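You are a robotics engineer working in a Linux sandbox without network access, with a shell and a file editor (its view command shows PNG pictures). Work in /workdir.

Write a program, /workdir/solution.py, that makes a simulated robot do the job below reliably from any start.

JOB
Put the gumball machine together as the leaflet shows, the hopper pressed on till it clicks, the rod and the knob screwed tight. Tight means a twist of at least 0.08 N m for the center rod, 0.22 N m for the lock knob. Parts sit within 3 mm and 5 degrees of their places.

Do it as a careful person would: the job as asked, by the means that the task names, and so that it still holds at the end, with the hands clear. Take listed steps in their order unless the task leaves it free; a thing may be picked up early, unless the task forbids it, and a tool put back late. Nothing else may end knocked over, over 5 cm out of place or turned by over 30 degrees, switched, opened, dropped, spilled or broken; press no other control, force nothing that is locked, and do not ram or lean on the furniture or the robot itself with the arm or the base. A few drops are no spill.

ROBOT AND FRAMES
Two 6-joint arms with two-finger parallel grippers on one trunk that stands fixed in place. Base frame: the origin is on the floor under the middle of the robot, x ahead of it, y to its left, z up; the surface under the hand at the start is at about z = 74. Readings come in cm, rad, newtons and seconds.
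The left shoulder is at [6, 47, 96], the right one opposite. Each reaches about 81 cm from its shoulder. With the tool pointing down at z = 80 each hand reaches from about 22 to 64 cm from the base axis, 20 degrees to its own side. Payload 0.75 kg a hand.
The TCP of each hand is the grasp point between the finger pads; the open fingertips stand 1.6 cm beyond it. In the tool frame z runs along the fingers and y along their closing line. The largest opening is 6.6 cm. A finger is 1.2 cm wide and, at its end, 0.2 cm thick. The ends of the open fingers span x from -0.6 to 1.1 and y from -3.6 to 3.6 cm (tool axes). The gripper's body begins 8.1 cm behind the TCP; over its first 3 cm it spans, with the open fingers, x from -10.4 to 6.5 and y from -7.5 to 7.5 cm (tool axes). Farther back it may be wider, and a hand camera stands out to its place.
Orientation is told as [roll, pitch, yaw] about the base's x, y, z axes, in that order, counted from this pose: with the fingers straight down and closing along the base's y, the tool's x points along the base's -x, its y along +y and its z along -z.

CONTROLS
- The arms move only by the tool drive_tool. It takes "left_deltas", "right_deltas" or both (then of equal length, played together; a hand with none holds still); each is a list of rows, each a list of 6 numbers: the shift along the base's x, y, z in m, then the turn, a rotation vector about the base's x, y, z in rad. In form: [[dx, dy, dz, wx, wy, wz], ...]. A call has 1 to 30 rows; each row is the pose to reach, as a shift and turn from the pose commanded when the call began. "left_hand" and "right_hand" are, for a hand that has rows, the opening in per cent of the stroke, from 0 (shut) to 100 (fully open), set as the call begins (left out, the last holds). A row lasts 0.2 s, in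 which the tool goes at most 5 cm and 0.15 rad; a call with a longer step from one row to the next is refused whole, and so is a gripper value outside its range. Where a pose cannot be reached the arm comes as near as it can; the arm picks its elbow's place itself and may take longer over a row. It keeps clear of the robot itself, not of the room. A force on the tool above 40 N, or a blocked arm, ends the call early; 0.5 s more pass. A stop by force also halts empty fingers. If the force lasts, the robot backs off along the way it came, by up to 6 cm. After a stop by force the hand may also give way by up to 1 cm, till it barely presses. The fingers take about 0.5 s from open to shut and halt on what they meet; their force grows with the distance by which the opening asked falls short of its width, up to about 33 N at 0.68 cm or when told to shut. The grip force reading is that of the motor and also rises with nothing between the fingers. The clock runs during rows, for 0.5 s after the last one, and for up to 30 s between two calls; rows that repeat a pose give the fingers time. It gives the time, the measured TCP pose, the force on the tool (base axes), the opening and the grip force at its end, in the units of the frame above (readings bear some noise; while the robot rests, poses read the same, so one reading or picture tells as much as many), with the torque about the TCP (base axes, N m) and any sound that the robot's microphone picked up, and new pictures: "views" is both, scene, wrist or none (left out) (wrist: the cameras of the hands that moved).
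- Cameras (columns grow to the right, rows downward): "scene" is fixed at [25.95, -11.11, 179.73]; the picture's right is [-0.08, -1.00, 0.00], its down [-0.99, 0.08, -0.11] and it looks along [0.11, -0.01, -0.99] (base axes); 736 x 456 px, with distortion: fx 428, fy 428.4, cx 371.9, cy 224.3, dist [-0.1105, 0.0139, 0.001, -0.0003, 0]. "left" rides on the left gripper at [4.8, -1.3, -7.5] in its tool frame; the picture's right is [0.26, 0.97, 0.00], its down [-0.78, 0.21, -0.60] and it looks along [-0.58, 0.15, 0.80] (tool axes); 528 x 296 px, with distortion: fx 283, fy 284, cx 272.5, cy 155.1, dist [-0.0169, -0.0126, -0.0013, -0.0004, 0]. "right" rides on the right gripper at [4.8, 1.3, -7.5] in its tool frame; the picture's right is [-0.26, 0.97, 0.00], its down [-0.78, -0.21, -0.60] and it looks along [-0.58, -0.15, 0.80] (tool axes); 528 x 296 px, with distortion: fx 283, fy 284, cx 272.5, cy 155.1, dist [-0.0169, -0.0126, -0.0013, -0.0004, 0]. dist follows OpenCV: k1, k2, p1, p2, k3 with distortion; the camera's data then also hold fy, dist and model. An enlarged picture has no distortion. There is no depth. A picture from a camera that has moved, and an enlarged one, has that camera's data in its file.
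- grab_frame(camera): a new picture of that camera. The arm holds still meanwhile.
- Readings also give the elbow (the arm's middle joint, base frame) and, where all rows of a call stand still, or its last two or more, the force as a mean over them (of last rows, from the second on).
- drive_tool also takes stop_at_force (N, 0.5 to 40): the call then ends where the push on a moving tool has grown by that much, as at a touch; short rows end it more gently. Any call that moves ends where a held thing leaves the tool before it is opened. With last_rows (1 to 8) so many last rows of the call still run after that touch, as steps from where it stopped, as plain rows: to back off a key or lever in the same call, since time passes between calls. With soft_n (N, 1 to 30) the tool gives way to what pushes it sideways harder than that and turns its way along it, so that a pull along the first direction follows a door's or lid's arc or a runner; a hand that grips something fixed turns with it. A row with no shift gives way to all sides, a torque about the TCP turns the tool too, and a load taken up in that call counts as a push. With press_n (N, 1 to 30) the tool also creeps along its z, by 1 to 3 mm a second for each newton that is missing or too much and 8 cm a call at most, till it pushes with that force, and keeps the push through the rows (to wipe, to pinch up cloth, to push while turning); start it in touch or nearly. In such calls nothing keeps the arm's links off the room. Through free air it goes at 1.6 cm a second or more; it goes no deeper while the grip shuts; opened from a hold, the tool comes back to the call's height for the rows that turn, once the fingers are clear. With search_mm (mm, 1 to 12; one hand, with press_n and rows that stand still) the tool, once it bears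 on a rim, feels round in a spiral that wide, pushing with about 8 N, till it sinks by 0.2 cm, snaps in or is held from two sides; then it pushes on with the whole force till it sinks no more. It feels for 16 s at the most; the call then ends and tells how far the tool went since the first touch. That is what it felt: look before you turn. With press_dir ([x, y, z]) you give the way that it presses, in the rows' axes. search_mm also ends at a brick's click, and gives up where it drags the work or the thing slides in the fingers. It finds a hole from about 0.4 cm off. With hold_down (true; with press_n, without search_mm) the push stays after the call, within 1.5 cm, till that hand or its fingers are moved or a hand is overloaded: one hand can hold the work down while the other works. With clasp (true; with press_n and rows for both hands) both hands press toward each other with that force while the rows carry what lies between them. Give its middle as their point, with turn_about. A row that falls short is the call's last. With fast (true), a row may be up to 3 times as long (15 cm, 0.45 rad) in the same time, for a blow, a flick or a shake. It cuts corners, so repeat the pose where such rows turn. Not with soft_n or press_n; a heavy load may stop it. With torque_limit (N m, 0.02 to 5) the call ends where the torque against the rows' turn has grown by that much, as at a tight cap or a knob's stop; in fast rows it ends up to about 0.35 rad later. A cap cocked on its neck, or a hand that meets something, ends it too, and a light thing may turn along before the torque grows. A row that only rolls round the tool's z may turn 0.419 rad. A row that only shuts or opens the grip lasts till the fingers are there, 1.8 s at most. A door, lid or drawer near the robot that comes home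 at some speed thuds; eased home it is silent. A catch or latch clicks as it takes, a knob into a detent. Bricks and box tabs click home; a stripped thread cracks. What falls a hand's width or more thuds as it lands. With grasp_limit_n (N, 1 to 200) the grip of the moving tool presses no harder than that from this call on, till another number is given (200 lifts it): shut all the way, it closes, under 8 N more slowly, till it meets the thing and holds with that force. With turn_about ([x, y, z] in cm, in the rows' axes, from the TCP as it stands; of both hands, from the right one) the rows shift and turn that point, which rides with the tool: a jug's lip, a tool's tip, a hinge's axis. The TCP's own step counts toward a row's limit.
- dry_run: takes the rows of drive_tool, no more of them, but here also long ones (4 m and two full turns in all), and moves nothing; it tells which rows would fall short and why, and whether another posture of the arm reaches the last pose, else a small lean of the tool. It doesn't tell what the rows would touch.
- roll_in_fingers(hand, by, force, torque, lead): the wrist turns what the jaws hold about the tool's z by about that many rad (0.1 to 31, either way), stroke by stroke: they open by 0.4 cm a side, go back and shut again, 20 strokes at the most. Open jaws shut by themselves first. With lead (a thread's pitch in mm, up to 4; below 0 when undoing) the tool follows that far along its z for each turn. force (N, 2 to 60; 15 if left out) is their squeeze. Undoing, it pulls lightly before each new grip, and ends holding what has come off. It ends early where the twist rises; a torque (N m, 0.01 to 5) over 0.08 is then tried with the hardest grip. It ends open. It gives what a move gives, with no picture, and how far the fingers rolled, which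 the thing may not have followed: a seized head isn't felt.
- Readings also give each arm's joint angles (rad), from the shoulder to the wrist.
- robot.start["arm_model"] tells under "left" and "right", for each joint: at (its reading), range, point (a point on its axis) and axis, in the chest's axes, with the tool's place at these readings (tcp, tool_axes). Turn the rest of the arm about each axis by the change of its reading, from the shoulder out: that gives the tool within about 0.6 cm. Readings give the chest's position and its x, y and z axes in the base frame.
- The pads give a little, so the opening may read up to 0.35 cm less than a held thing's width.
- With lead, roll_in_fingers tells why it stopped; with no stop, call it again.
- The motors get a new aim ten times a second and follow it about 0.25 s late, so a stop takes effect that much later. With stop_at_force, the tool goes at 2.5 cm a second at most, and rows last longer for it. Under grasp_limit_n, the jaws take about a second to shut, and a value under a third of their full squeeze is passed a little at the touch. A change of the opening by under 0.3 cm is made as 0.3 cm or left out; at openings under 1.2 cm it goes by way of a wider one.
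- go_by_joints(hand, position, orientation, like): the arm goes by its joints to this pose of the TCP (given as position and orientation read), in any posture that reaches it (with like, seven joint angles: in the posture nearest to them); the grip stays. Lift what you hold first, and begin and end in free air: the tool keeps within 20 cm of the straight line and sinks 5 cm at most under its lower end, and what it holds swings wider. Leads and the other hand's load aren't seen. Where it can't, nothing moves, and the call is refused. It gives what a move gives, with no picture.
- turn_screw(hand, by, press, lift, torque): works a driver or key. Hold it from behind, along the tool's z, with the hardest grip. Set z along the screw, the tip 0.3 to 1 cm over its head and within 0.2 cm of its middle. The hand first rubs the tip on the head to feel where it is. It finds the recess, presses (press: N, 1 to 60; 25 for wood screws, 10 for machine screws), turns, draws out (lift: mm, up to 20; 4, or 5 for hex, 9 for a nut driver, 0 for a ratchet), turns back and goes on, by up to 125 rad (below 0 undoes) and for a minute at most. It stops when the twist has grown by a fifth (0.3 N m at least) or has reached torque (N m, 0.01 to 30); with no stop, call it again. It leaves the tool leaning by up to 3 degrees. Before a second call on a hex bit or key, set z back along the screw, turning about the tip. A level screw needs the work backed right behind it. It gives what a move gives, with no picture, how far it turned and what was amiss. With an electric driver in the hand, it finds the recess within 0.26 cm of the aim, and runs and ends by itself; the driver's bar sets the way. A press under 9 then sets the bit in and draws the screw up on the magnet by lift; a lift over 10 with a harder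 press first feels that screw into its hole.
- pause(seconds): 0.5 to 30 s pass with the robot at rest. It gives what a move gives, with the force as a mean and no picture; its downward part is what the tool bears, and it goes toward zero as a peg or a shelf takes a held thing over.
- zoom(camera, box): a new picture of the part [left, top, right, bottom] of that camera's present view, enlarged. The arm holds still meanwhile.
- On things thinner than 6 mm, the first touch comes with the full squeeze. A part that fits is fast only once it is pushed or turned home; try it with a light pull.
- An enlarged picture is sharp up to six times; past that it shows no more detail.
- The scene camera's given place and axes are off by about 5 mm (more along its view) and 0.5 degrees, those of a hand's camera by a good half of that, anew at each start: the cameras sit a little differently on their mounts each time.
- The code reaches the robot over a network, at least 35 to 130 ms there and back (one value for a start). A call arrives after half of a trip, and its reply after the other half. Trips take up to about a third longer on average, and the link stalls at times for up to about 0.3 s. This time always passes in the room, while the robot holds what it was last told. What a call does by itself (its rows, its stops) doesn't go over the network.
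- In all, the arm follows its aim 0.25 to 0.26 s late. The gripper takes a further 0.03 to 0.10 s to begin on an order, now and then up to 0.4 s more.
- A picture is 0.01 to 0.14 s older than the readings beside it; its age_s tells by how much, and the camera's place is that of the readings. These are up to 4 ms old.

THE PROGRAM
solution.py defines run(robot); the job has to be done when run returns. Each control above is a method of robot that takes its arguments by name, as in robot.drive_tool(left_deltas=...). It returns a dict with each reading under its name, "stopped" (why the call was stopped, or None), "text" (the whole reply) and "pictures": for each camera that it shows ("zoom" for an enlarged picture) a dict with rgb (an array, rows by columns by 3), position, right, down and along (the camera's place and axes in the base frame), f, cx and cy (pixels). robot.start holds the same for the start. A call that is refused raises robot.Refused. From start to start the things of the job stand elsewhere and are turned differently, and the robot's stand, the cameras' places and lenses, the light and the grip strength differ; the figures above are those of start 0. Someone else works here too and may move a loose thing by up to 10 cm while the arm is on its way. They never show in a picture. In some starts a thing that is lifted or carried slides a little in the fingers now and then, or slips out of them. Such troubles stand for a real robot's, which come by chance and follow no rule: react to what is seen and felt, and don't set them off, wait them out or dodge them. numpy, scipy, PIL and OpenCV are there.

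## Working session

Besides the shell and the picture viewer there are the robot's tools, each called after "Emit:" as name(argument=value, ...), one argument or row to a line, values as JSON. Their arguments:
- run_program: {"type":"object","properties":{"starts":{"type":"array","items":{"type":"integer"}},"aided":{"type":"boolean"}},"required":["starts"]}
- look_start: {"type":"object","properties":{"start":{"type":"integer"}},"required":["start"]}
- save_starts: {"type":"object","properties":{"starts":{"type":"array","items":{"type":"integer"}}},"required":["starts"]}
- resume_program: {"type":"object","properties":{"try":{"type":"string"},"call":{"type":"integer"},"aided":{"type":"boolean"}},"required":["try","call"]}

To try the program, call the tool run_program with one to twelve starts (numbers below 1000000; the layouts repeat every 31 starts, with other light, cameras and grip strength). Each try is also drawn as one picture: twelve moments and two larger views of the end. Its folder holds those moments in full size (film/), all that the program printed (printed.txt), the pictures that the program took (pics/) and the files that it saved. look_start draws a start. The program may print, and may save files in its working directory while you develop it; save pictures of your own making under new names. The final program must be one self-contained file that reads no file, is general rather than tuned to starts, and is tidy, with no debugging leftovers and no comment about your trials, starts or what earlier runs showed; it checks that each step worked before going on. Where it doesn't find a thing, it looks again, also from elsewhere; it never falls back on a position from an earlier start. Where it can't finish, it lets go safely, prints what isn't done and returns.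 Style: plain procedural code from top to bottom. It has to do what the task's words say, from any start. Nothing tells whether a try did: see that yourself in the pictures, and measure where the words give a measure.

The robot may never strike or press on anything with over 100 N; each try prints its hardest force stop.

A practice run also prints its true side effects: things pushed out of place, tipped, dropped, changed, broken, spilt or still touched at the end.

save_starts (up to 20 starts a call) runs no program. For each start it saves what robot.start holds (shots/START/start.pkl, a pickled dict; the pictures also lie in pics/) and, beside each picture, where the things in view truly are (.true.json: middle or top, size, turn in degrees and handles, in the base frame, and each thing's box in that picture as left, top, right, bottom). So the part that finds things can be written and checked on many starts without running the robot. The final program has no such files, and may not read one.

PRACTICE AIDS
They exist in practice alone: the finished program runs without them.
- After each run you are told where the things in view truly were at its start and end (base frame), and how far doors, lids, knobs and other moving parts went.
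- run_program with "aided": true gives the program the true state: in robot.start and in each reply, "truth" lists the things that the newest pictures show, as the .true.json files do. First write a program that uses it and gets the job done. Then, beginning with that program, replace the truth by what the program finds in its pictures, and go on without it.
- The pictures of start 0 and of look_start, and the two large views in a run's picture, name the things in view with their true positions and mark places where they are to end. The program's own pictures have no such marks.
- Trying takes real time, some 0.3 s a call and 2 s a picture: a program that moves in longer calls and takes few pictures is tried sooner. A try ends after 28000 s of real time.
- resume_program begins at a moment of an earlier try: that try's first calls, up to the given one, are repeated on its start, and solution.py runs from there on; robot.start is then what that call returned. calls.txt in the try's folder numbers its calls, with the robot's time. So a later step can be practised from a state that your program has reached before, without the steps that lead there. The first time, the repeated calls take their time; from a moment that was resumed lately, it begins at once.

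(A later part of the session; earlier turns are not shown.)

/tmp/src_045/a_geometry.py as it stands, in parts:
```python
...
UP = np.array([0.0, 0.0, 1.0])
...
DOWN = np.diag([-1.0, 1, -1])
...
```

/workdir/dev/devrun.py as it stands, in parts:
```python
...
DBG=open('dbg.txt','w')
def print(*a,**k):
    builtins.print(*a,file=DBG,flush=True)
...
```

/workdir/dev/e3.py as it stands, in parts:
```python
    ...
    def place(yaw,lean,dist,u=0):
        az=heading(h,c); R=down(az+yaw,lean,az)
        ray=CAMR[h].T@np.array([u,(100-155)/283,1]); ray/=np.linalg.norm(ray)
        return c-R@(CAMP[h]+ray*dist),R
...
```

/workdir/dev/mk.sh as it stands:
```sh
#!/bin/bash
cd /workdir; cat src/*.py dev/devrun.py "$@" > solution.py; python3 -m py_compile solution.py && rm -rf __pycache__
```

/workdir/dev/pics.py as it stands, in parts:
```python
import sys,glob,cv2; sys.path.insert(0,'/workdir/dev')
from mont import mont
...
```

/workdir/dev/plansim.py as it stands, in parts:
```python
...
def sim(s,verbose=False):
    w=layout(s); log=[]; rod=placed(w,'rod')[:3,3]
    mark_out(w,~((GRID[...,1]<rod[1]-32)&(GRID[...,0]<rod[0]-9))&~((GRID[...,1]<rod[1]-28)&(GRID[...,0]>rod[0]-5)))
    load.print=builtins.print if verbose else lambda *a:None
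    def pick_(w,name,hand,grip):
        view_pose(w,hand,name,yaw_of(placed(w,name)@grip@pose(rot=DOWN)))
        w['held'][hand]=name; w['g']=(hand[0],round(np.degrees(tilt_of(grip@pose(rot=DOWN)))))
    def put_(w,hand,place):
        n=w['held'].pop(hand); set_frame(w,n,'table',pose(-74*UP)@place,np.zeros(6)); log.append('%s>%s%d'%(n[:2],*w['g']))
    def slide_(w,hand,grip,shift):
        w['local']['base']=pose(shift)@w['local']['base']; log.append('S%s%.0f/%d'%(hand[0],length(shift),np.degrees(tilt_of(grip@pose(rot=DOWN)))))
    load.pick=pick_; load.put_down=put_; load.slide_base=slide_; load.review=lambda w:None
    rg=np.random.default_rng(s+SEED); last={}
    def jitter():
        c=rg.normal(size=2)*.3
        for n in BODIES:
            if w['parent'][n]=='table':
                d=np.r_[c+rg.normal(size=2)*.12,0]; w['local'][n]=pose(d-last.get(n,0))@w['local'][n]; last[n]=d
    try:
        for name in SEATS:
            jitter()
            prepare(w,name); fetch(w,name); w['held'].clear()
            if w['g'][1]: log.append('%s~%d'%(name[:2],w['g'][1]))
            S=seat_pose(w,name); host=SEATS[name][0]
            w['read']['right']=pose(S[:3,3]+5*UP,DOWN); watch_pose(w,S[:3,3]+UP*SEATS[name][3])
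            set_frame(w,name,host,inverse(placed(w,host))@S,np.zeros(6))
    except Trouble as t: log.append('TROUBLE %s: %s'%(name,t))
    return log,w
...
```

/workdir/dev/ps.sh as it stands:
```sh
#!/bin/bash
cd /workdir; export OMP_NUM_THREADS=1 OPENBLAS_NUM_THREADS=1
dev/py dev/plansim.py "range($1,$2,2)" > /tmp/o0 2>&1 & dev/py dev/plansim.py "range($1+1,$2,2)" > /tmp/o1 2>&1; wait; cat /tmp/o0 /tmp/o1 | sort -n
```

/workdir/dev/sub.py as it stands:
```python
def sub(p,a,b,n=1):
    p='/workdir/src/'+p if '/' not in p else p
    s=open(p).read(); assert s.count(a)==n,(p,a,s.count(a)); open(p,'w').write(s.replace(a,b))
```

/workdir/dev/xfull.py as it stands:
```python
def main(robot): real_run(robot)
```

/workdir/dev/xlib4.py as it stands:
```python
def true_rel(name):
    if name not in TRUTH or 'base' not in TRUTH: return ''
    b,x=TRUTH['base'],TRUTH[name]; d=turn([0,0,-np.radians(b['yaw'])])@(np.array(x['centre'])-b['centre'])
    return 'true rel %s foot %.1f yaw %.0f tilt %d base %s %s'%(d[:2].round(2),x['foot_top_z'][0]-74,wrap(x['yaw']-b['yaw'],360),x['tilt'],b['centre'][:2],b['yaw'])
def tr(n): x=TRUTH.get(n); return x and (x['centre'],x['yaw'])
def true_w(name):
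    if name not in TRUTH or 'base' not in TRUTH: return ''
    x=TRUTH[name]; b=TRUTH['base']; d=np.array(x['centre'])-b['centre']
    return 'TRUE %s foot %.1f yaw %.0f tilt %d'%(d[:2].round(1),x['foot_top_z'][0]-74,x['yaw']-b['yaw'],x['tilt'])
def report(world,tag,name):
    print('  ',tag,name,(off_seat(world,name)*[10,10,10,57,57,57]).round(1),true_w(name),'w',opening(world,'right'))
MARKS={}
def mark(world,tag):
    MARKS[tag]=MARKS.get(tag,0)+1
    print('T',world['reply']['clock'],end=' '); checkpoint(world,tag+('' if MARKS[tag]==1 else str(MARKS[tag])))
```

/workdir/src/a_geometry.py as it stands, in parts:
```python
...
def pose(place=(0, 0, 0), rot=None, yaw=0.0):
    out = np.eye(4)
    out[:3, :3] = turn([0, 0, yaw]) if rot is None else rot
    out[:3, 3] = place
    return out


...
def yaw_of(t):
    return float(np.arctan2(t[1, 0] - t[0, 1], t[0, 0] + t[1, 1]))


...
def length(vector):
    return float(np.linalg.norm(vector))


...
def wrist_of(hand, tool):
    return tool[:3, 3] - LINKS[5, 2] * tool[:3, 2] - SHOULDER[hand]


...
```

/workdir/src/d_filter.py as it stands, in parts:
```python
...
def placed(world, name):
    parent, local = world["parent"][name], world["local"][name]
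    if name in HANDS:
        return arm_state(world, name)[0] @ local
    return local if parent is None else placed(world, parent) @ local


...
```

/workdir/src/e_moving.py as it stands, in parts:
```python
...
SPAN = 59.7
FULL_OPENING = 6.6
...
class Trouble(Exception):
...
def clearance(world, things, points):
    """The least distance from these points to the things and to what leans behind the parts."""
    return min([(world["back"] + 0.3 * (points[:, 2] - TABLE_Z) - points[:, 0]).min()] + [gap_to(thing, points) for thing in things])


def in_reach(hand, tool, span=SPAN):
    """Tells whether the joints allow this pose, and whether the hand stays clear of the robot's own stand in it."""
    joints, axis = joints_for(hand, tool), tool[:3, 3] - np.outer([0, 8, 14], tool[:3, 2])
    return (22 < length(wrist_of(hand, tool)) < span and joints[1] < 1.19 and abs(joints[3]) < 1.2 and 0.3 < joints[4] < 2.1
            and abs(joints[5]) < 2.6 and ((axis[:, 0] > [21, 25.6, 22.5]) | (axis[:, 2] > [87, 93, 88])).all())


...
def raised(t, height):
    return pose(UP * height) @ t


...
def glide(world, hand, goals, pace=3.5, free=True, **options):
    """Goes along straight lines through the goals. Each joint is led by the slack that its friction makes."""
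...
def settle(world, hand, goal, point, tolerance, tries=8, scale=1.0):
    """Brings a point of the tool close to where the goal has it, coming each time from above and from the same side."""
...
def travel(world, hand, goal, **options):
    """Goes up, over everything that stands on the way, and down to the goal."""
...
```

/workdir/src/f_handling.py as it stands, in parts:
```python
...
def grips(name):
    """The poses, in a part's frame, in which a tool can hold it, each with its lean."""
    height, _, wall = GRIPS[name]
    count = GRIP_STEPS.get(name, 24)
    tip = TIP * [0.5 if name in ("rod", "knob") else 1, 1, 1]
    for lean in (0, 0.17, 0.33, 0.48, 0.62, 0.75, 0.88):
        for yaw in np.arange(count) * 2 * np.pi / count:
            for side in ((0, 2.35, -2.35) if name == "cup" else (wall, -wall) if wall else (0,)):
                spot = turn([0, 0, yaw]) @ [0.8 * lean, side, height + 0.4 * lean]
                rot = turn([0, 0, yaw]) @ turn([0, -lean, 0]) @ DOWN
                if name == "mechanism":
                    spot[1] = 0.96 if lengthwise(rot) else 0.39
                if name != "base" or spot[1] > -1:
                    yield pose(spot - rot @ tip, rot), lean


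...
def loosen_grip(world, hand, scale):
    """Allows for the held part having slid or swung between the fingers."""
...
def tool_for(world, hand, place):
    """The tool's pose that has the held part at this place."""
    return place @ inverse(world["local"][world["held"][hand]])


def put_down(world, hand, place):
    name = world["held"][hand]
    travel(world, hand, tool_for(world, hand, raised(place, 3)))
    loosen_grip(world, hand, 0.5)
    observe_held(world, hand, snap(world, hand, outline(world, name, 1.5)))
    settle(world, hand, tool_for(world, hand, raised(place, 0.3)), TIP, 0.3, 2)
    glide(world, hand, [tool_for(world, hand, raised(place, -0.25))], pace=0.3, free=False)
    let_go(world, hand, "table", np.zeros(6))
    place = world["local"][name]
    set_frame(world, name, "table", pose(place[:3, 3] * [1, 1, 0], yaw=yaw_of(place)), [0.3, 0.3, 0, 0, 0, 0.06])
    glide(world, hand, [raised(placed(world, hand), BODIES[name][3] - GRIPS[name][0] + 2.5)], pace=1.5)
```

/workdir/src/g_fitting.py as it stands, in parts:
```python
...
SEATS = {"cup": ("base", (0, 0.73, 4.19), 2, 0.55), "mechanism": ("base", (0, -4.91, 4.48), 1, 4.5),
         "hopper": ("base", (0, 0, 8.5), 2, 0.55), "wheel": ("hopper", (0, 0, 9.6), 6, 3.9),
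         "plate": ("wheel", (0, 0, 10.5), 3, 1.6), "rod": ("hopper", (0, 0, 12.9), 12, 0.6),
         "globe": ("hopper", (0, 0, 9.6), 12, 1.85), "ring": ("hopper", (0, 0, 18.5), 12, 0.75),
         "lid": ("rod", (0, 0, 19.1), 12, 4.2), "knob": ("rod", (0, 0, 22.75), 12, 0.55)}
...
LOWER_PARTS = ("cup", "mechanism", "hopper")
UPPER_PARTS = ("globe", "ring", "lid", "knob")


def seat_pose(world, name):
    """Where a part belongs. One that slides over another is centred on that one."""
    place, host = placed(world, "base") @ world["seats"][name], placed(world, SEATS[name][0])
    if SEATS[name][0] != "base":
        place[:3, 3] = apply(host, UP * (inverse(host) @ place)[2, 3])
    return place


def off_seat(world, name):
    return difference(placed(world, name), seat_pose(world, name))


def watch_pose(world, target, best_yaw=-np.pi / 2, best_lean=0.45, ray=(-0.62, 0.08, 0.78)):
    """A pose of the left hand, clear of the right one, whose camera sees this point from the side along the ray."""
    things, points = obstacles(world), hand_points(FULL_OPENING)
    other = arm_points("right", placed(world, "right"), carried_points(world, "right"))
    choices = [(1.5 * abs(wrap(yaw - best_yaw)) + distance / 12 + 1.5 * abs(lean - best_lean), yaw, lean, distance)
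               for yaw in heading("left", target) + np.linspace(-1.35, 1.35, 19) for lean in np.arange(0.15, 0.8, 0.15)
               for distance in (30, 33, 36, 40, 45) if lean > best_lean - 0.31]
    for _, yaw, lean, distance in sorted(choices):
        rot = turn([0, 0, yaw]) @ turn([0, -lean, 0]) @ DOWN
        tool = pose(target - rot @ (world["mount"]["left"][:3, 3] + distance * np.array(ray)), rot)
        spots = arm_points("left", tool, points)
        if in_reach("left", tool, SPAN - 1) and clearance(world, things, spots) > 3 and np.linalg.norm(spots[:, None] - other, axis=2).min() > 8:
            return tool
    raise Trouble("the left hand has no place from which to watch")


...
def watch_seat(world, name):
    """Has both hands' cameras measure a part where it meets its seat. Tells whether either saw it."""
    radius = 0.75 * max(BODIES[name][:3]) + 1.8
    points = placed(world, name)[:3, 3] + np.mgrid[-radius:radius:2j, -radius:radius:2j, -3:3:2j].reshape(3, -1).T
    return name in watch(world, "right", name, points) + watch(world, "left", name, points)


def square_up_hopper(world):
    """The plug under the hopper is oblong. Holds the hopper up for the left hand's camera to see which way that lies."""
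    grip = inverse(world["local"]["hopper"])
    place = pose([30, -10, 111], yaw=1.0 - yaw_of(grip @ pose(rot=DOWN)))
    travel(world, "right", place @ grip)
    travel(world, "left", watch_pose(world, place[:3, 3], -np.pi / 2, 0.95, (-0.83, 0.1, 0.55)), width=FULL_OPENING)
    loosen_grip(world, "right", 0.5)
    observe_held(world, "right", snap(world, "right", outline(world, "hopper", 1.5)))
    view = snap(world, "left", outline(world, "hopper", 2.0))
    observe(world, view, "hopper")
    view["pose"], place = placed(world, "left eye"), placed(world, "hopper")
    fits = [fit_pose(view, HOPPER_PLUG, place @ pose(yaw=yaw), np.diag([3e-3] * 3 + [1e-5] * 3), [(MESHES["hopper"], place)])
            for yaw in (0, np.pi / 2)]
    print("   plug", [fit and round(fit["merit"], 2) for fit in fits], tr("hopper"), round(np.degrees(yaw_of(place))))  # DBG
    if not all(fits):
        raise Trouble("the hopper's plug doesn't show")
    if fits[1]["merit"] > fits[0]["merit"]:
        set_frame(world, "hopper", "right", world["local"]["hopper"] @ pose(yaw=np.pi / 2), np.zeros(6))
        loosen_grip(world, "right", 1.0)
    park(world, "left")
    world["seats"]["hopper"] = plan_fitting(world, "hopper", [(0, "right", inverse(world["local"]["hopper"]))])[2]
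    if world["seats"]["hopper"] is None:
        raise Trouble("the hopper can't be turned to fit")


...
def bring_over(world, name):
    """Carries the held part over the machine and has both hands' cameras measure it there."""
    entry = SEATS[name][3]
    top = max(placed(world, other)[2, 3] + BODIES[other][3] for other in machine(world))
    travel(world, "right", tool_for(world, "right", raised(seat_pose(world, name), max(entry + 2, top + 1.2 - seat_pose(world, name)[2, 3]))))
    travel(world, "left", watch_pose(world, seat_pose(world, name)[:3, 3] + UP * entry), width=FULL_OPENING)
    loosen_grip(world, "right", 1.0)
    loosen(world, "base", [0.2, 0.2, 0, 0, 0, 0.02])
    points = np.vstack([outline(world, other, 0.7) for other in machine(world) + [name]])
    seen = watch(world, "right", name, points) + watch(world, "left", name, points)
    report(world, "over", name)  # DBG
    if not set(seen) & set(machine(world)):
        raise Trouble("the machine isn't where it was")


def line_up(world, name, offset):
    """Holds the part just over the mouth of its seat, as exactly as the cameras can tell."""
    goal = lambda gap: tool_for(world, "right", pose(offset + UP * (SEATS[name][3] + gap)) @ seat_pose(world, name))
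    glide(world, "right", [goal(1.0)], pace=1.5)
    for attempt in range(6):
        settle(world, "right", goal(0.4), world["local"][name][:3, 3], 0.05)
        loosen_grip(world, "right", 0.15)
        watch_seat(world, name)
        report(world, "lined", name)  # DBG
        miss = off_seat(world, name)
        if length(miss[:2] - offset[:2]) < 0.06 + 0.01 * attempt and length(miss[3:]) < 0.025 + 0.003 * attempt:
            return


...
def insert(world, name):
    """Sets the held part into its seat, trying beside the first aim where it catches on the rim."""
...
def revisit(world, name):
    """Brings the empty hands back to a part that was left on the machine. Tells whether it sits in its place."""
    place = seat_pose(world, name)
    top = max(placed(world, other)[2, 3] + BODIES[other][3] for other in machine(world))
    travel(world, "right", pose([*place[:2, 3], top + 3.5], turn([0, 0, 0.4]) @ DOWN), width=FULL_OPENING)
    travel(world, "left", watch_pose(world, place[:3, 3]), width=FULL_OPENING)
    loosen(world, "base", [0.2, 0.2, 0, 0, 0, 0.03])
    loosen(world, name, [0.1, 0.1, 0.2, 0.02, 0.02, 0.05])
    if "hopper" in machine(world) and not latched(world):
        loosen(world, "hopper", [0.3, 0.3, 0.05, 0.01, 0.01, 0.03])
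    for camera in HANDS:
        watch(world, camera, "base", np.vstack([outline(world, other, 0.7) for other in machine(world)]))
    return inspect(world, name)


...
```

```bash
cd /workdir; cat > /tmp/e.py <<'E'
import sys; sys.path.insert(0,'/workdir/dev')
from sub import sub
sub('e_moving.py','0.3 < joints[4] < 2.1','0.2 < joints[4] < 2.1')
sub('f_handling.py','0.62, 0.75, 0.88)','0.62, 0.73, 0.82, 0.9)')
f='g_fitting.py'
sub(f,'''        if in_reach("left", tool, SPAN - 1) and clearance(world, things, spots) > 3 and np.linalg.norm(spots[:, None] - other, axis=2).min() > 8:
            return tool
    raise Trouble("the left hand has no place from which to watch")
''','''        if (in_reach("left", tool, SPAN - 1) and tool[0, 3] > 19 and clearance(world, things, spots) > 3
                and np.linalg.norm(spots[:, None] - other, axis=2).min() > 8):
            return tool
    raise Trouble("the left hand has no place from which to watch")


def change_sides(world, target):
    """Takes the left hand round the right one, from its place beside the machine to that before it or back."""
    first = yaw_of(placed(world, "left") @ pose(rot=DOWN))
    for yaw in np.linspace(first, FROM_FRONT if world["watching"] == FROM_SIDE else FROM_SIDE, 4)[1:]:
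        travel(world, "left", watch_pose(world, target, yaw))
    world["watching"] = yaw


def take_post(world, target):
    travel(world, "left", watch_pose(world, target, FROM_SIDE), width=FULL_OPENING)
    world["watching"] = FROM_SIDE
''')
sub(f,'best_yaw=-np.pi / 2,','best_yaw,')
sub(f,'watch_pose(world, place[:3, 3], -np.pi / 2, 0.95,','watch_pose(world, place[:3, 3], FROM_SIDE, 0.95,')
sub(f,'''UPPER_PARTS = ("globe", "ring", "lid", "knob")
''','''UPPER_PARTS = ("globe", "ring", "lid", "knob")
# These go over a stud. They are held lightly for that, so that they can right themselves on it.
THREADED_ON = ("wheel", "rod", "lid", "knob")
FROM_SIDE, FROM_FRONT = -1.6, -0.5
''')
sub(f,'''    travel(world, "left", watch_pose(world, seat_pose(world, name)[:3, 3] + UP * entry), width=FULL_OPENING)
''','''    take_post(world, seat_pose(world, name)[:3, 3] + UP * entry)
''')
sub(f,'''    travel(world, "left", watch_pose(world, place[:3, 3]), width=FULL_OPENING)
''','''    take_post(world, place[:3, 3])
''')
sub(f,'''    glide(world, "right", [goal(1.0)], pace=1.5)
    for attempt in range(6):
        settle(world, "right", goal(0.4), world["local"][name][:3, 3], 0.05)
        loosen_grip(world, "right", 0.15)
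        watch_seat(world, name)
        report(world, "lined", name)  # DBG
        miss = off_seat(world, name)
        if length(miss[:2] - offset[:2]) < 0.06 + 0.01 * attempt and length(miss[3:]) < 0.025 + 0.003 * attempt:
            return
''','''    glide(world, "right", [goal(1.0)], pace=1.5, grasp_limit_n=4 if name in THREADED_ON else 200)
    for attempt in range(7):
        settle(world, "right", goal(0.4), world["local"][name][:3, 3], 0.05 if attempt else 0.15)
        loosen_grip(world, "right", 0.15)
        watch_seat(world, name)
        report(world, "lined", name)  # DBG
        if attempt in (0, 3):
            change_sides(world, placed(world, name)[:3, 3])
            watch_seat(world, name)
            report(world, "other side", name)  # DBG
        miss = off_seat(world, name)
        if attempt and length(miss[:2] - offset[:2]) < 0.05 + 0.01 * attempt and length(miss[3:]) < 0.022 + 0.003 * attempt:
            return
''')
sub('f_handling.py','''    travel(world, hand, tool_for(world, hand, raised(place, 3)))
''','''    travel(world, hand, tool_for(world, hand, raised(place, 3)), grasp_limit_n=200)
''')
sub('/workdir/dev/plansim.py',"watch_pose(w,S[:3,3]+UP*SEATS[name][3])","yy=[yaw_of(watch_pose(w,S[:3,3]+UP*SEATS[name][3],y)@pose(rot=DOWN)) for y in (FROM_SIDE,FROM_FRONT)]\n            if name in ('cup','knob'): log.append('(%d)'%np.degrees(yy[1]-yy[0]))")
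E
python3 /tmp/e.py; dev/ps.sh 0 31
```

```text
0 Sr3/0 (68) me>l0 ho~19 wh>l52 wh>l52 wh>l52 wh>l52 wh>l52 wh>l52 TROUBLE wheel: the wheel can't be brought within reach [ 40. -14.] 12s
1 wh>r0 Sr13/0 (60) me>l0 ho~19 pl>l0 kn>l28 (68) [ 43. -17.] 23s
2 Sr8/0 cu>r0 (60) me>l0 ho~36 pl>l36 kn>r36 kn~10 (60) [ 46. -16.] 21s
3 cu>r0 Sr13/0 (42) ho~28 TROUBLE wheel: the wheel can't be brought within reach [ 36. -15.] 17s
4 Sr6/0 cu>l0 (68) me>l0 ho~19 wh>l0 pl~28 kn~36 (68) [ 40. -12.] 17s
5 ri>r0 Sl23/18 cu>l0 (42) me>l0 ho>l0 TROUBLE wheel: the wheel can't be brought within reach [ 36. -11.] 19s
6 Sr7/0 (68) me>l0 ho>l0 wh>l10 pl>l10 ro~10 kn~19 (68) [ 41. -14.] 16s
7 Sr8/0 (51) me>l28 ho~19 wh>l52 wh>l52 wh>l52 wh>l52 wh>l52 wh>l52 TROUBLE wheel: the wheel can't be brought within reach [37. -7.] 19s
8 Sr5/0 (68) me>l0 kn>r19 ho~28 wh~42 pl>l10 (51) [ 45. -21.] 17s
9 ri>r0 Sr15/0 cu>r28 (42) me>l0 ho>l0 ho~19 pl~10 ro~10 kn~19 (42) [ 35. -13.] 23s
10 Sr4/0 (60) me>r19 ho~19 pl>l42 pl~10 (60) [ 44. -19.] 15s
11 cu>r19 me>l0 Sl27/35 Sr7/0 (60) ho>l0 pl>l0 ro~28 kn~19 (68) [ 44. -18.] 32s
12 Sr2/0 (60) me>l0 ho>l19 wh~36 pl~19 (60) [ 44. -16.] 20s
13 wh>r0 Sr8/9 cu>l0 (51) me>l0 pl~36 kn~42 (60) [ 45. -16.] 25s
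14 ri>r0 Sr9/0 (60) me>l19 ho~19 wh~19 pl~10 kn~19 (68) [ 42. -18.] 21s
15 kn>r0 Sr21/0 cu>l0 (51) me>l0 ho>l0 wh~47 pl~36 (51) [ 43. -23.] 25s
16 ri>r10 Sr26/18 cu>l28 (34) me>l0 ho>l0 wh>l52 wh~10 pl>l19 ro~19 (42) [ 35. -18.] 19s
17 Sr6/0 cu>l0 (51) me>l0 ho~36 wh~19 pl>l19 kn>l19 (60) [ 38. -15.] 17s
18 Sr10/0 cu>l0 (51) me>l0 ho>l10 ro>r10 wh~42 pl>l28 (60) [ 41. -20.] 21s
19 Sr5/0 (60) me>r0 ho~28 wh>l36 pl~28 (60) [ 42. -12.] 13s
20 (60) me>l0 ho~19 wh~36 pl>l19 (68) [ 41. -13.] 11s
21 ri>r0 Sr13/0 cu>l0 (51) me>l0 ho~42 wh~28 pl>l19 ro~10 kn>l36 kn~28 (68) [ 40. -15.] 19s
22 Sr13/0 cu>l0 (68) me>l0 ho>l0 ho~19 wh~19 pl>l19 (68) [ 40. -14.] 22s
23 ri>r0 Sr11/0 cu>l0 (60) ho~36 wh~42 pl>l0 ro~10 kn~28 (60) [ 38. -16.] 23s
24 (60) me>l0 wh~36 pl>l0 ri~42 (68) [ 42. -12.] 9s
25 ri>r10 Sr12/0 cu>r19 (51) ho>l28 wh~10 pl>l28 ro~19 kn>l10 (60) [ 43. -20.] 20s
26 Sr6/0 (25) me>l0 ho~10 pl>l19 (34) [ 30. -16.] 18s
27 ri>r0 Sr8/0 cu>l0 (60) me>l0 ho~28 wh>l0 wh~19 ro~10 kn>l28 (68) [ 42. -12.] 25s
28 ri>r0 Sl18/9 Sr9/0 cu>l0 (60) me>l0 ho~28 wh>l0 pl>l0 kn>r28 (60) [ 39. -14.] 30s
29 kn>r10 Sr23/0 cu>l0 (42) me>l10 ho>l0 wh~19 pl>l28 ro~10 (42) [ 35. -17.] 24s
30 li>r28 kn>r0 Sr31/9 cu>l0 (42) ho>l0 wh>l0 gl>r0 pl~42 ro~10 li~28 (42) [ 44. -28.] 26s
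```

```bash
cd /workdir; cat > /tmp/e.py <<'E'
import sys; sys.path.insert(0,'/workdir/dev')
from sub import sub
sub('e_moving.py','''    return (22 < length(wrist_of(hand, tool)) < span and joints[1] < 1.19 and abs(joints[3]) < 1.2 and 0.2 < joints[4] < 2.1
            and abs(joints[5]) < 2.6 and''','''    return (22 < length(wrist_of(hand, tool)) < span and joints[1] < 1.215 + 0.03 * (span - SPAN) and abs(joints[3]) < 1.2
            and 0.2 < joints[4] < 2.1 and abs(joints[5]) < 2.6 and''')
sub('f_handling.py','0.62, 0.73, 0.82, 0.9)','0.62, 0.75, 0.82, 0.89)')
E
python3 /tmp/e.py; dev/ps.sh 0 31 | cut -c1-150; dev/py - <<'E'
import pickle
s=pickle.load(open('/workdir/shots/0/start.pkl','rb'))
print([j['range'] for j in s['arm_model']['left']['joints']] if 'joints' in s['arm_model']['left'] else s['arm_model']['left'])
E
```

```text
0 Sr3/0 (68) me>l0 ho~19 wh>l47 wh~28 pl>l0 pl~10 kn~36 (68) [ 40. -13.] 15s
1 wh>r0 Sr13/0 (60) me>l0 ho~19 pl>l0 kn>l19 (68) [ 43. -17.] 23s
2 Sr8/0 cu>r0 (60) me>l0 ho~36 pl>l36 kn>r36 kn~10 (60) [ 46. -16.] 19s
3 Sr8/0 (60) wh>r47 ho~28 wh~43 pl>l19 kn~28 (68) [ 44. -18.] 12s
4 Sr6/0 cu>l0 (68) me>l0 ho~19 wh>l0 pl~28 kn~36 (68) [ 40. -12.] 17s
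5 ri>r0 Sl23/18 cu>l0 (42) me>l0 ho>l0 wh>l47 gl>r0 wh>r28 pl>l19 ro~19 kn>l0 kn~10 (51) [ 36. -11.] 29s
6 Sr7/0 (68) me>l0 ho>l0 wh>l10 pl>l10 ro~10 kn~10 (68) [ 41. -14.] 15s
7 Sr8/0 (51) me>l28 wh>l51 ho~19 wh~19 pl>l0 pl~36 (60) [38. -7.] 16s
8 Sr3/0 (51) me>l0 wh>r43 ho~28 wh~28 pl>l10 kn~36 (60) [ 45. -18.] 15s
9 ri>r0 Sr15/0 cu>r28 (42) me>l0 ho>l0 ho~19 pl~10 ro~10 kn~19 (42) [ 35. -13.] 21s
10 Sr4/0 (60) me>r19 ho~19 pl>l36 (60) [ 44. -19.] 14s
11 cu>r19 me>l0 Sl27/35 Sr7/0 (60) ho>l0 pl>l0 ro~28 kn~19 (68) [ 44. -18.] 31s
12 Sr2/0 (60) me>l0 ho>l19 wh~36 pl~19 (60) [ 44. -16.] 18s
13 wh>r0 Sr8/9 cu>l0 (51) me>l0 pl~36 kn~43 (60) [ 45. -16.] 26s
14 ri>r0 Sr9/0 (60) me>l19 ho~19 wh~19 pl~10 kn~19 (68) [ 42. -18.] 21s
15 kn>r0 Sr21/0 cu>l0 (51) me>l0 ho>l0 wh~43 pl~36 (51) [ 43. -23.] 24s
16 ri>r10 Sr26/18 cu>l28 (34) me>l0 ho>l0 wh>l47 pl>l19 ro~19 (42) [ 35. -18.] 19s
17 Sr6/0 cu>l0 (51) me>l0 ho~36 wh~19 pl>l19 kn>l19 (60) [ 38. -15.] 17s
18 Sr11/0 cu>l0 (51) me>l0 ho>l10 wh~36 pl>l28 ro~10 (51) [ 40. -21.] 19s
19 Sr5/0 (60) me>r0 ho~28 wh>l36 pl~28 (60) [ 42. -12.] 13s
20 (60) me>l0 ho~19 wh~36 pl>l19 (68) [ 41. -13.] 11s
21 ri>r0 Sr13/0 cu>l0 (51) me>l0 ho~43 wh~28 pl>l19 ro~10 kn>l28 (68) [ 40. -15.] 17s
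22 Sr13/0 cu>l0 (68) me>l0 ho>l0 ho~19 wh~19 pl>l19 (68) [ 40. -14.] 21s
23 ri>r0 Sr12/0 cu>l10 (51) ho~36 wh~43 pl>l0 pl~10 ro~10 kn~28 (51) [ 37. -16.] 21s
24 (60) me>l0 wh~36 pl>l0 ri~36 (68) [ 42. -12.] 8s
25 ri>r10 Sr12/0 cu>r19 (51) ho>l28 wh~10 pl>l28 ro~19 kn>l10 (60) [ 43. -20.] 19s
26 Sr6/0 (25) me>l0 ho~10 pl>l19 (34) [ 30. -16.] 16s
27 ri>r0 Sr8/0 cu>l0 (60) me>l0 ho~28 wh>l0 wh~19 ro~10 kn>l28 (68) [ 42. -12.] 23s
28 ri>r0 Sl18/9 Sr9/0 cu>l0 (60) me>l0 ho~28 wh>l0 pl>l0 kn>r28 (60) [ 39. -14.] 27s
29 kn>r10 Sr23/0 cu>l0 (42) me>l10 ho>l0 wh~19 pl>l28 ro~10 (42) [ 35. -17.] 22s
30 li>r28 kn>r0 Sr31/9 cu>l0 (42) ho>l0 wh~51 ro>r10 pl~28 li~28 (42) [ 44. -28.] 22s
{'at': [0.93602, 0.43825, 0.0, 1.1767, -0.00017, 1.54182, 0.93358], 'range': [[-3.05433, 3.05433], [-1.81514, 1.22173], [0.0, 0.0], [0.03491, 3.10669], [-3.05433, 3.05433], [-1.8326, 2.19911], [-3.05433, 3.05433]], 'point': [[6.0, 47.0, -4.81], [6.0, 47.0, 0.0], [6.0, 47.0, 0.0], [16.75, 32.41, 24.64], [28.6, 16.32, 23.75], [34.52, 8.28, 23.31], [34.43, 8.41, 12.84]], 'axis': [[0.0, 0.0, -1.0], [0.8052, 0.593, 0.0], [0.0, 0.0, 0.0], [0.8052, 0.593, 0.0], [-0.5924, 0.8044, 0.0442], [0.8052, 0.593, 0.0002], [0.0088, -0.0124, 0.9999]], 'slides': [False, False, False, False, False, False, False], 'tcp': [34.35, 8.52, 3.34], 'tool_axes': [[-1.0, 0.0016, 0.0081], [0.0017, 0.9999, 0.0123], [-0.008, 0.0124, -0.9999]]}
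```

```bash
cd /workdir; dev/mk.sh dev/xlib4.py dev/xfull.py
```

```text
(no output)
```

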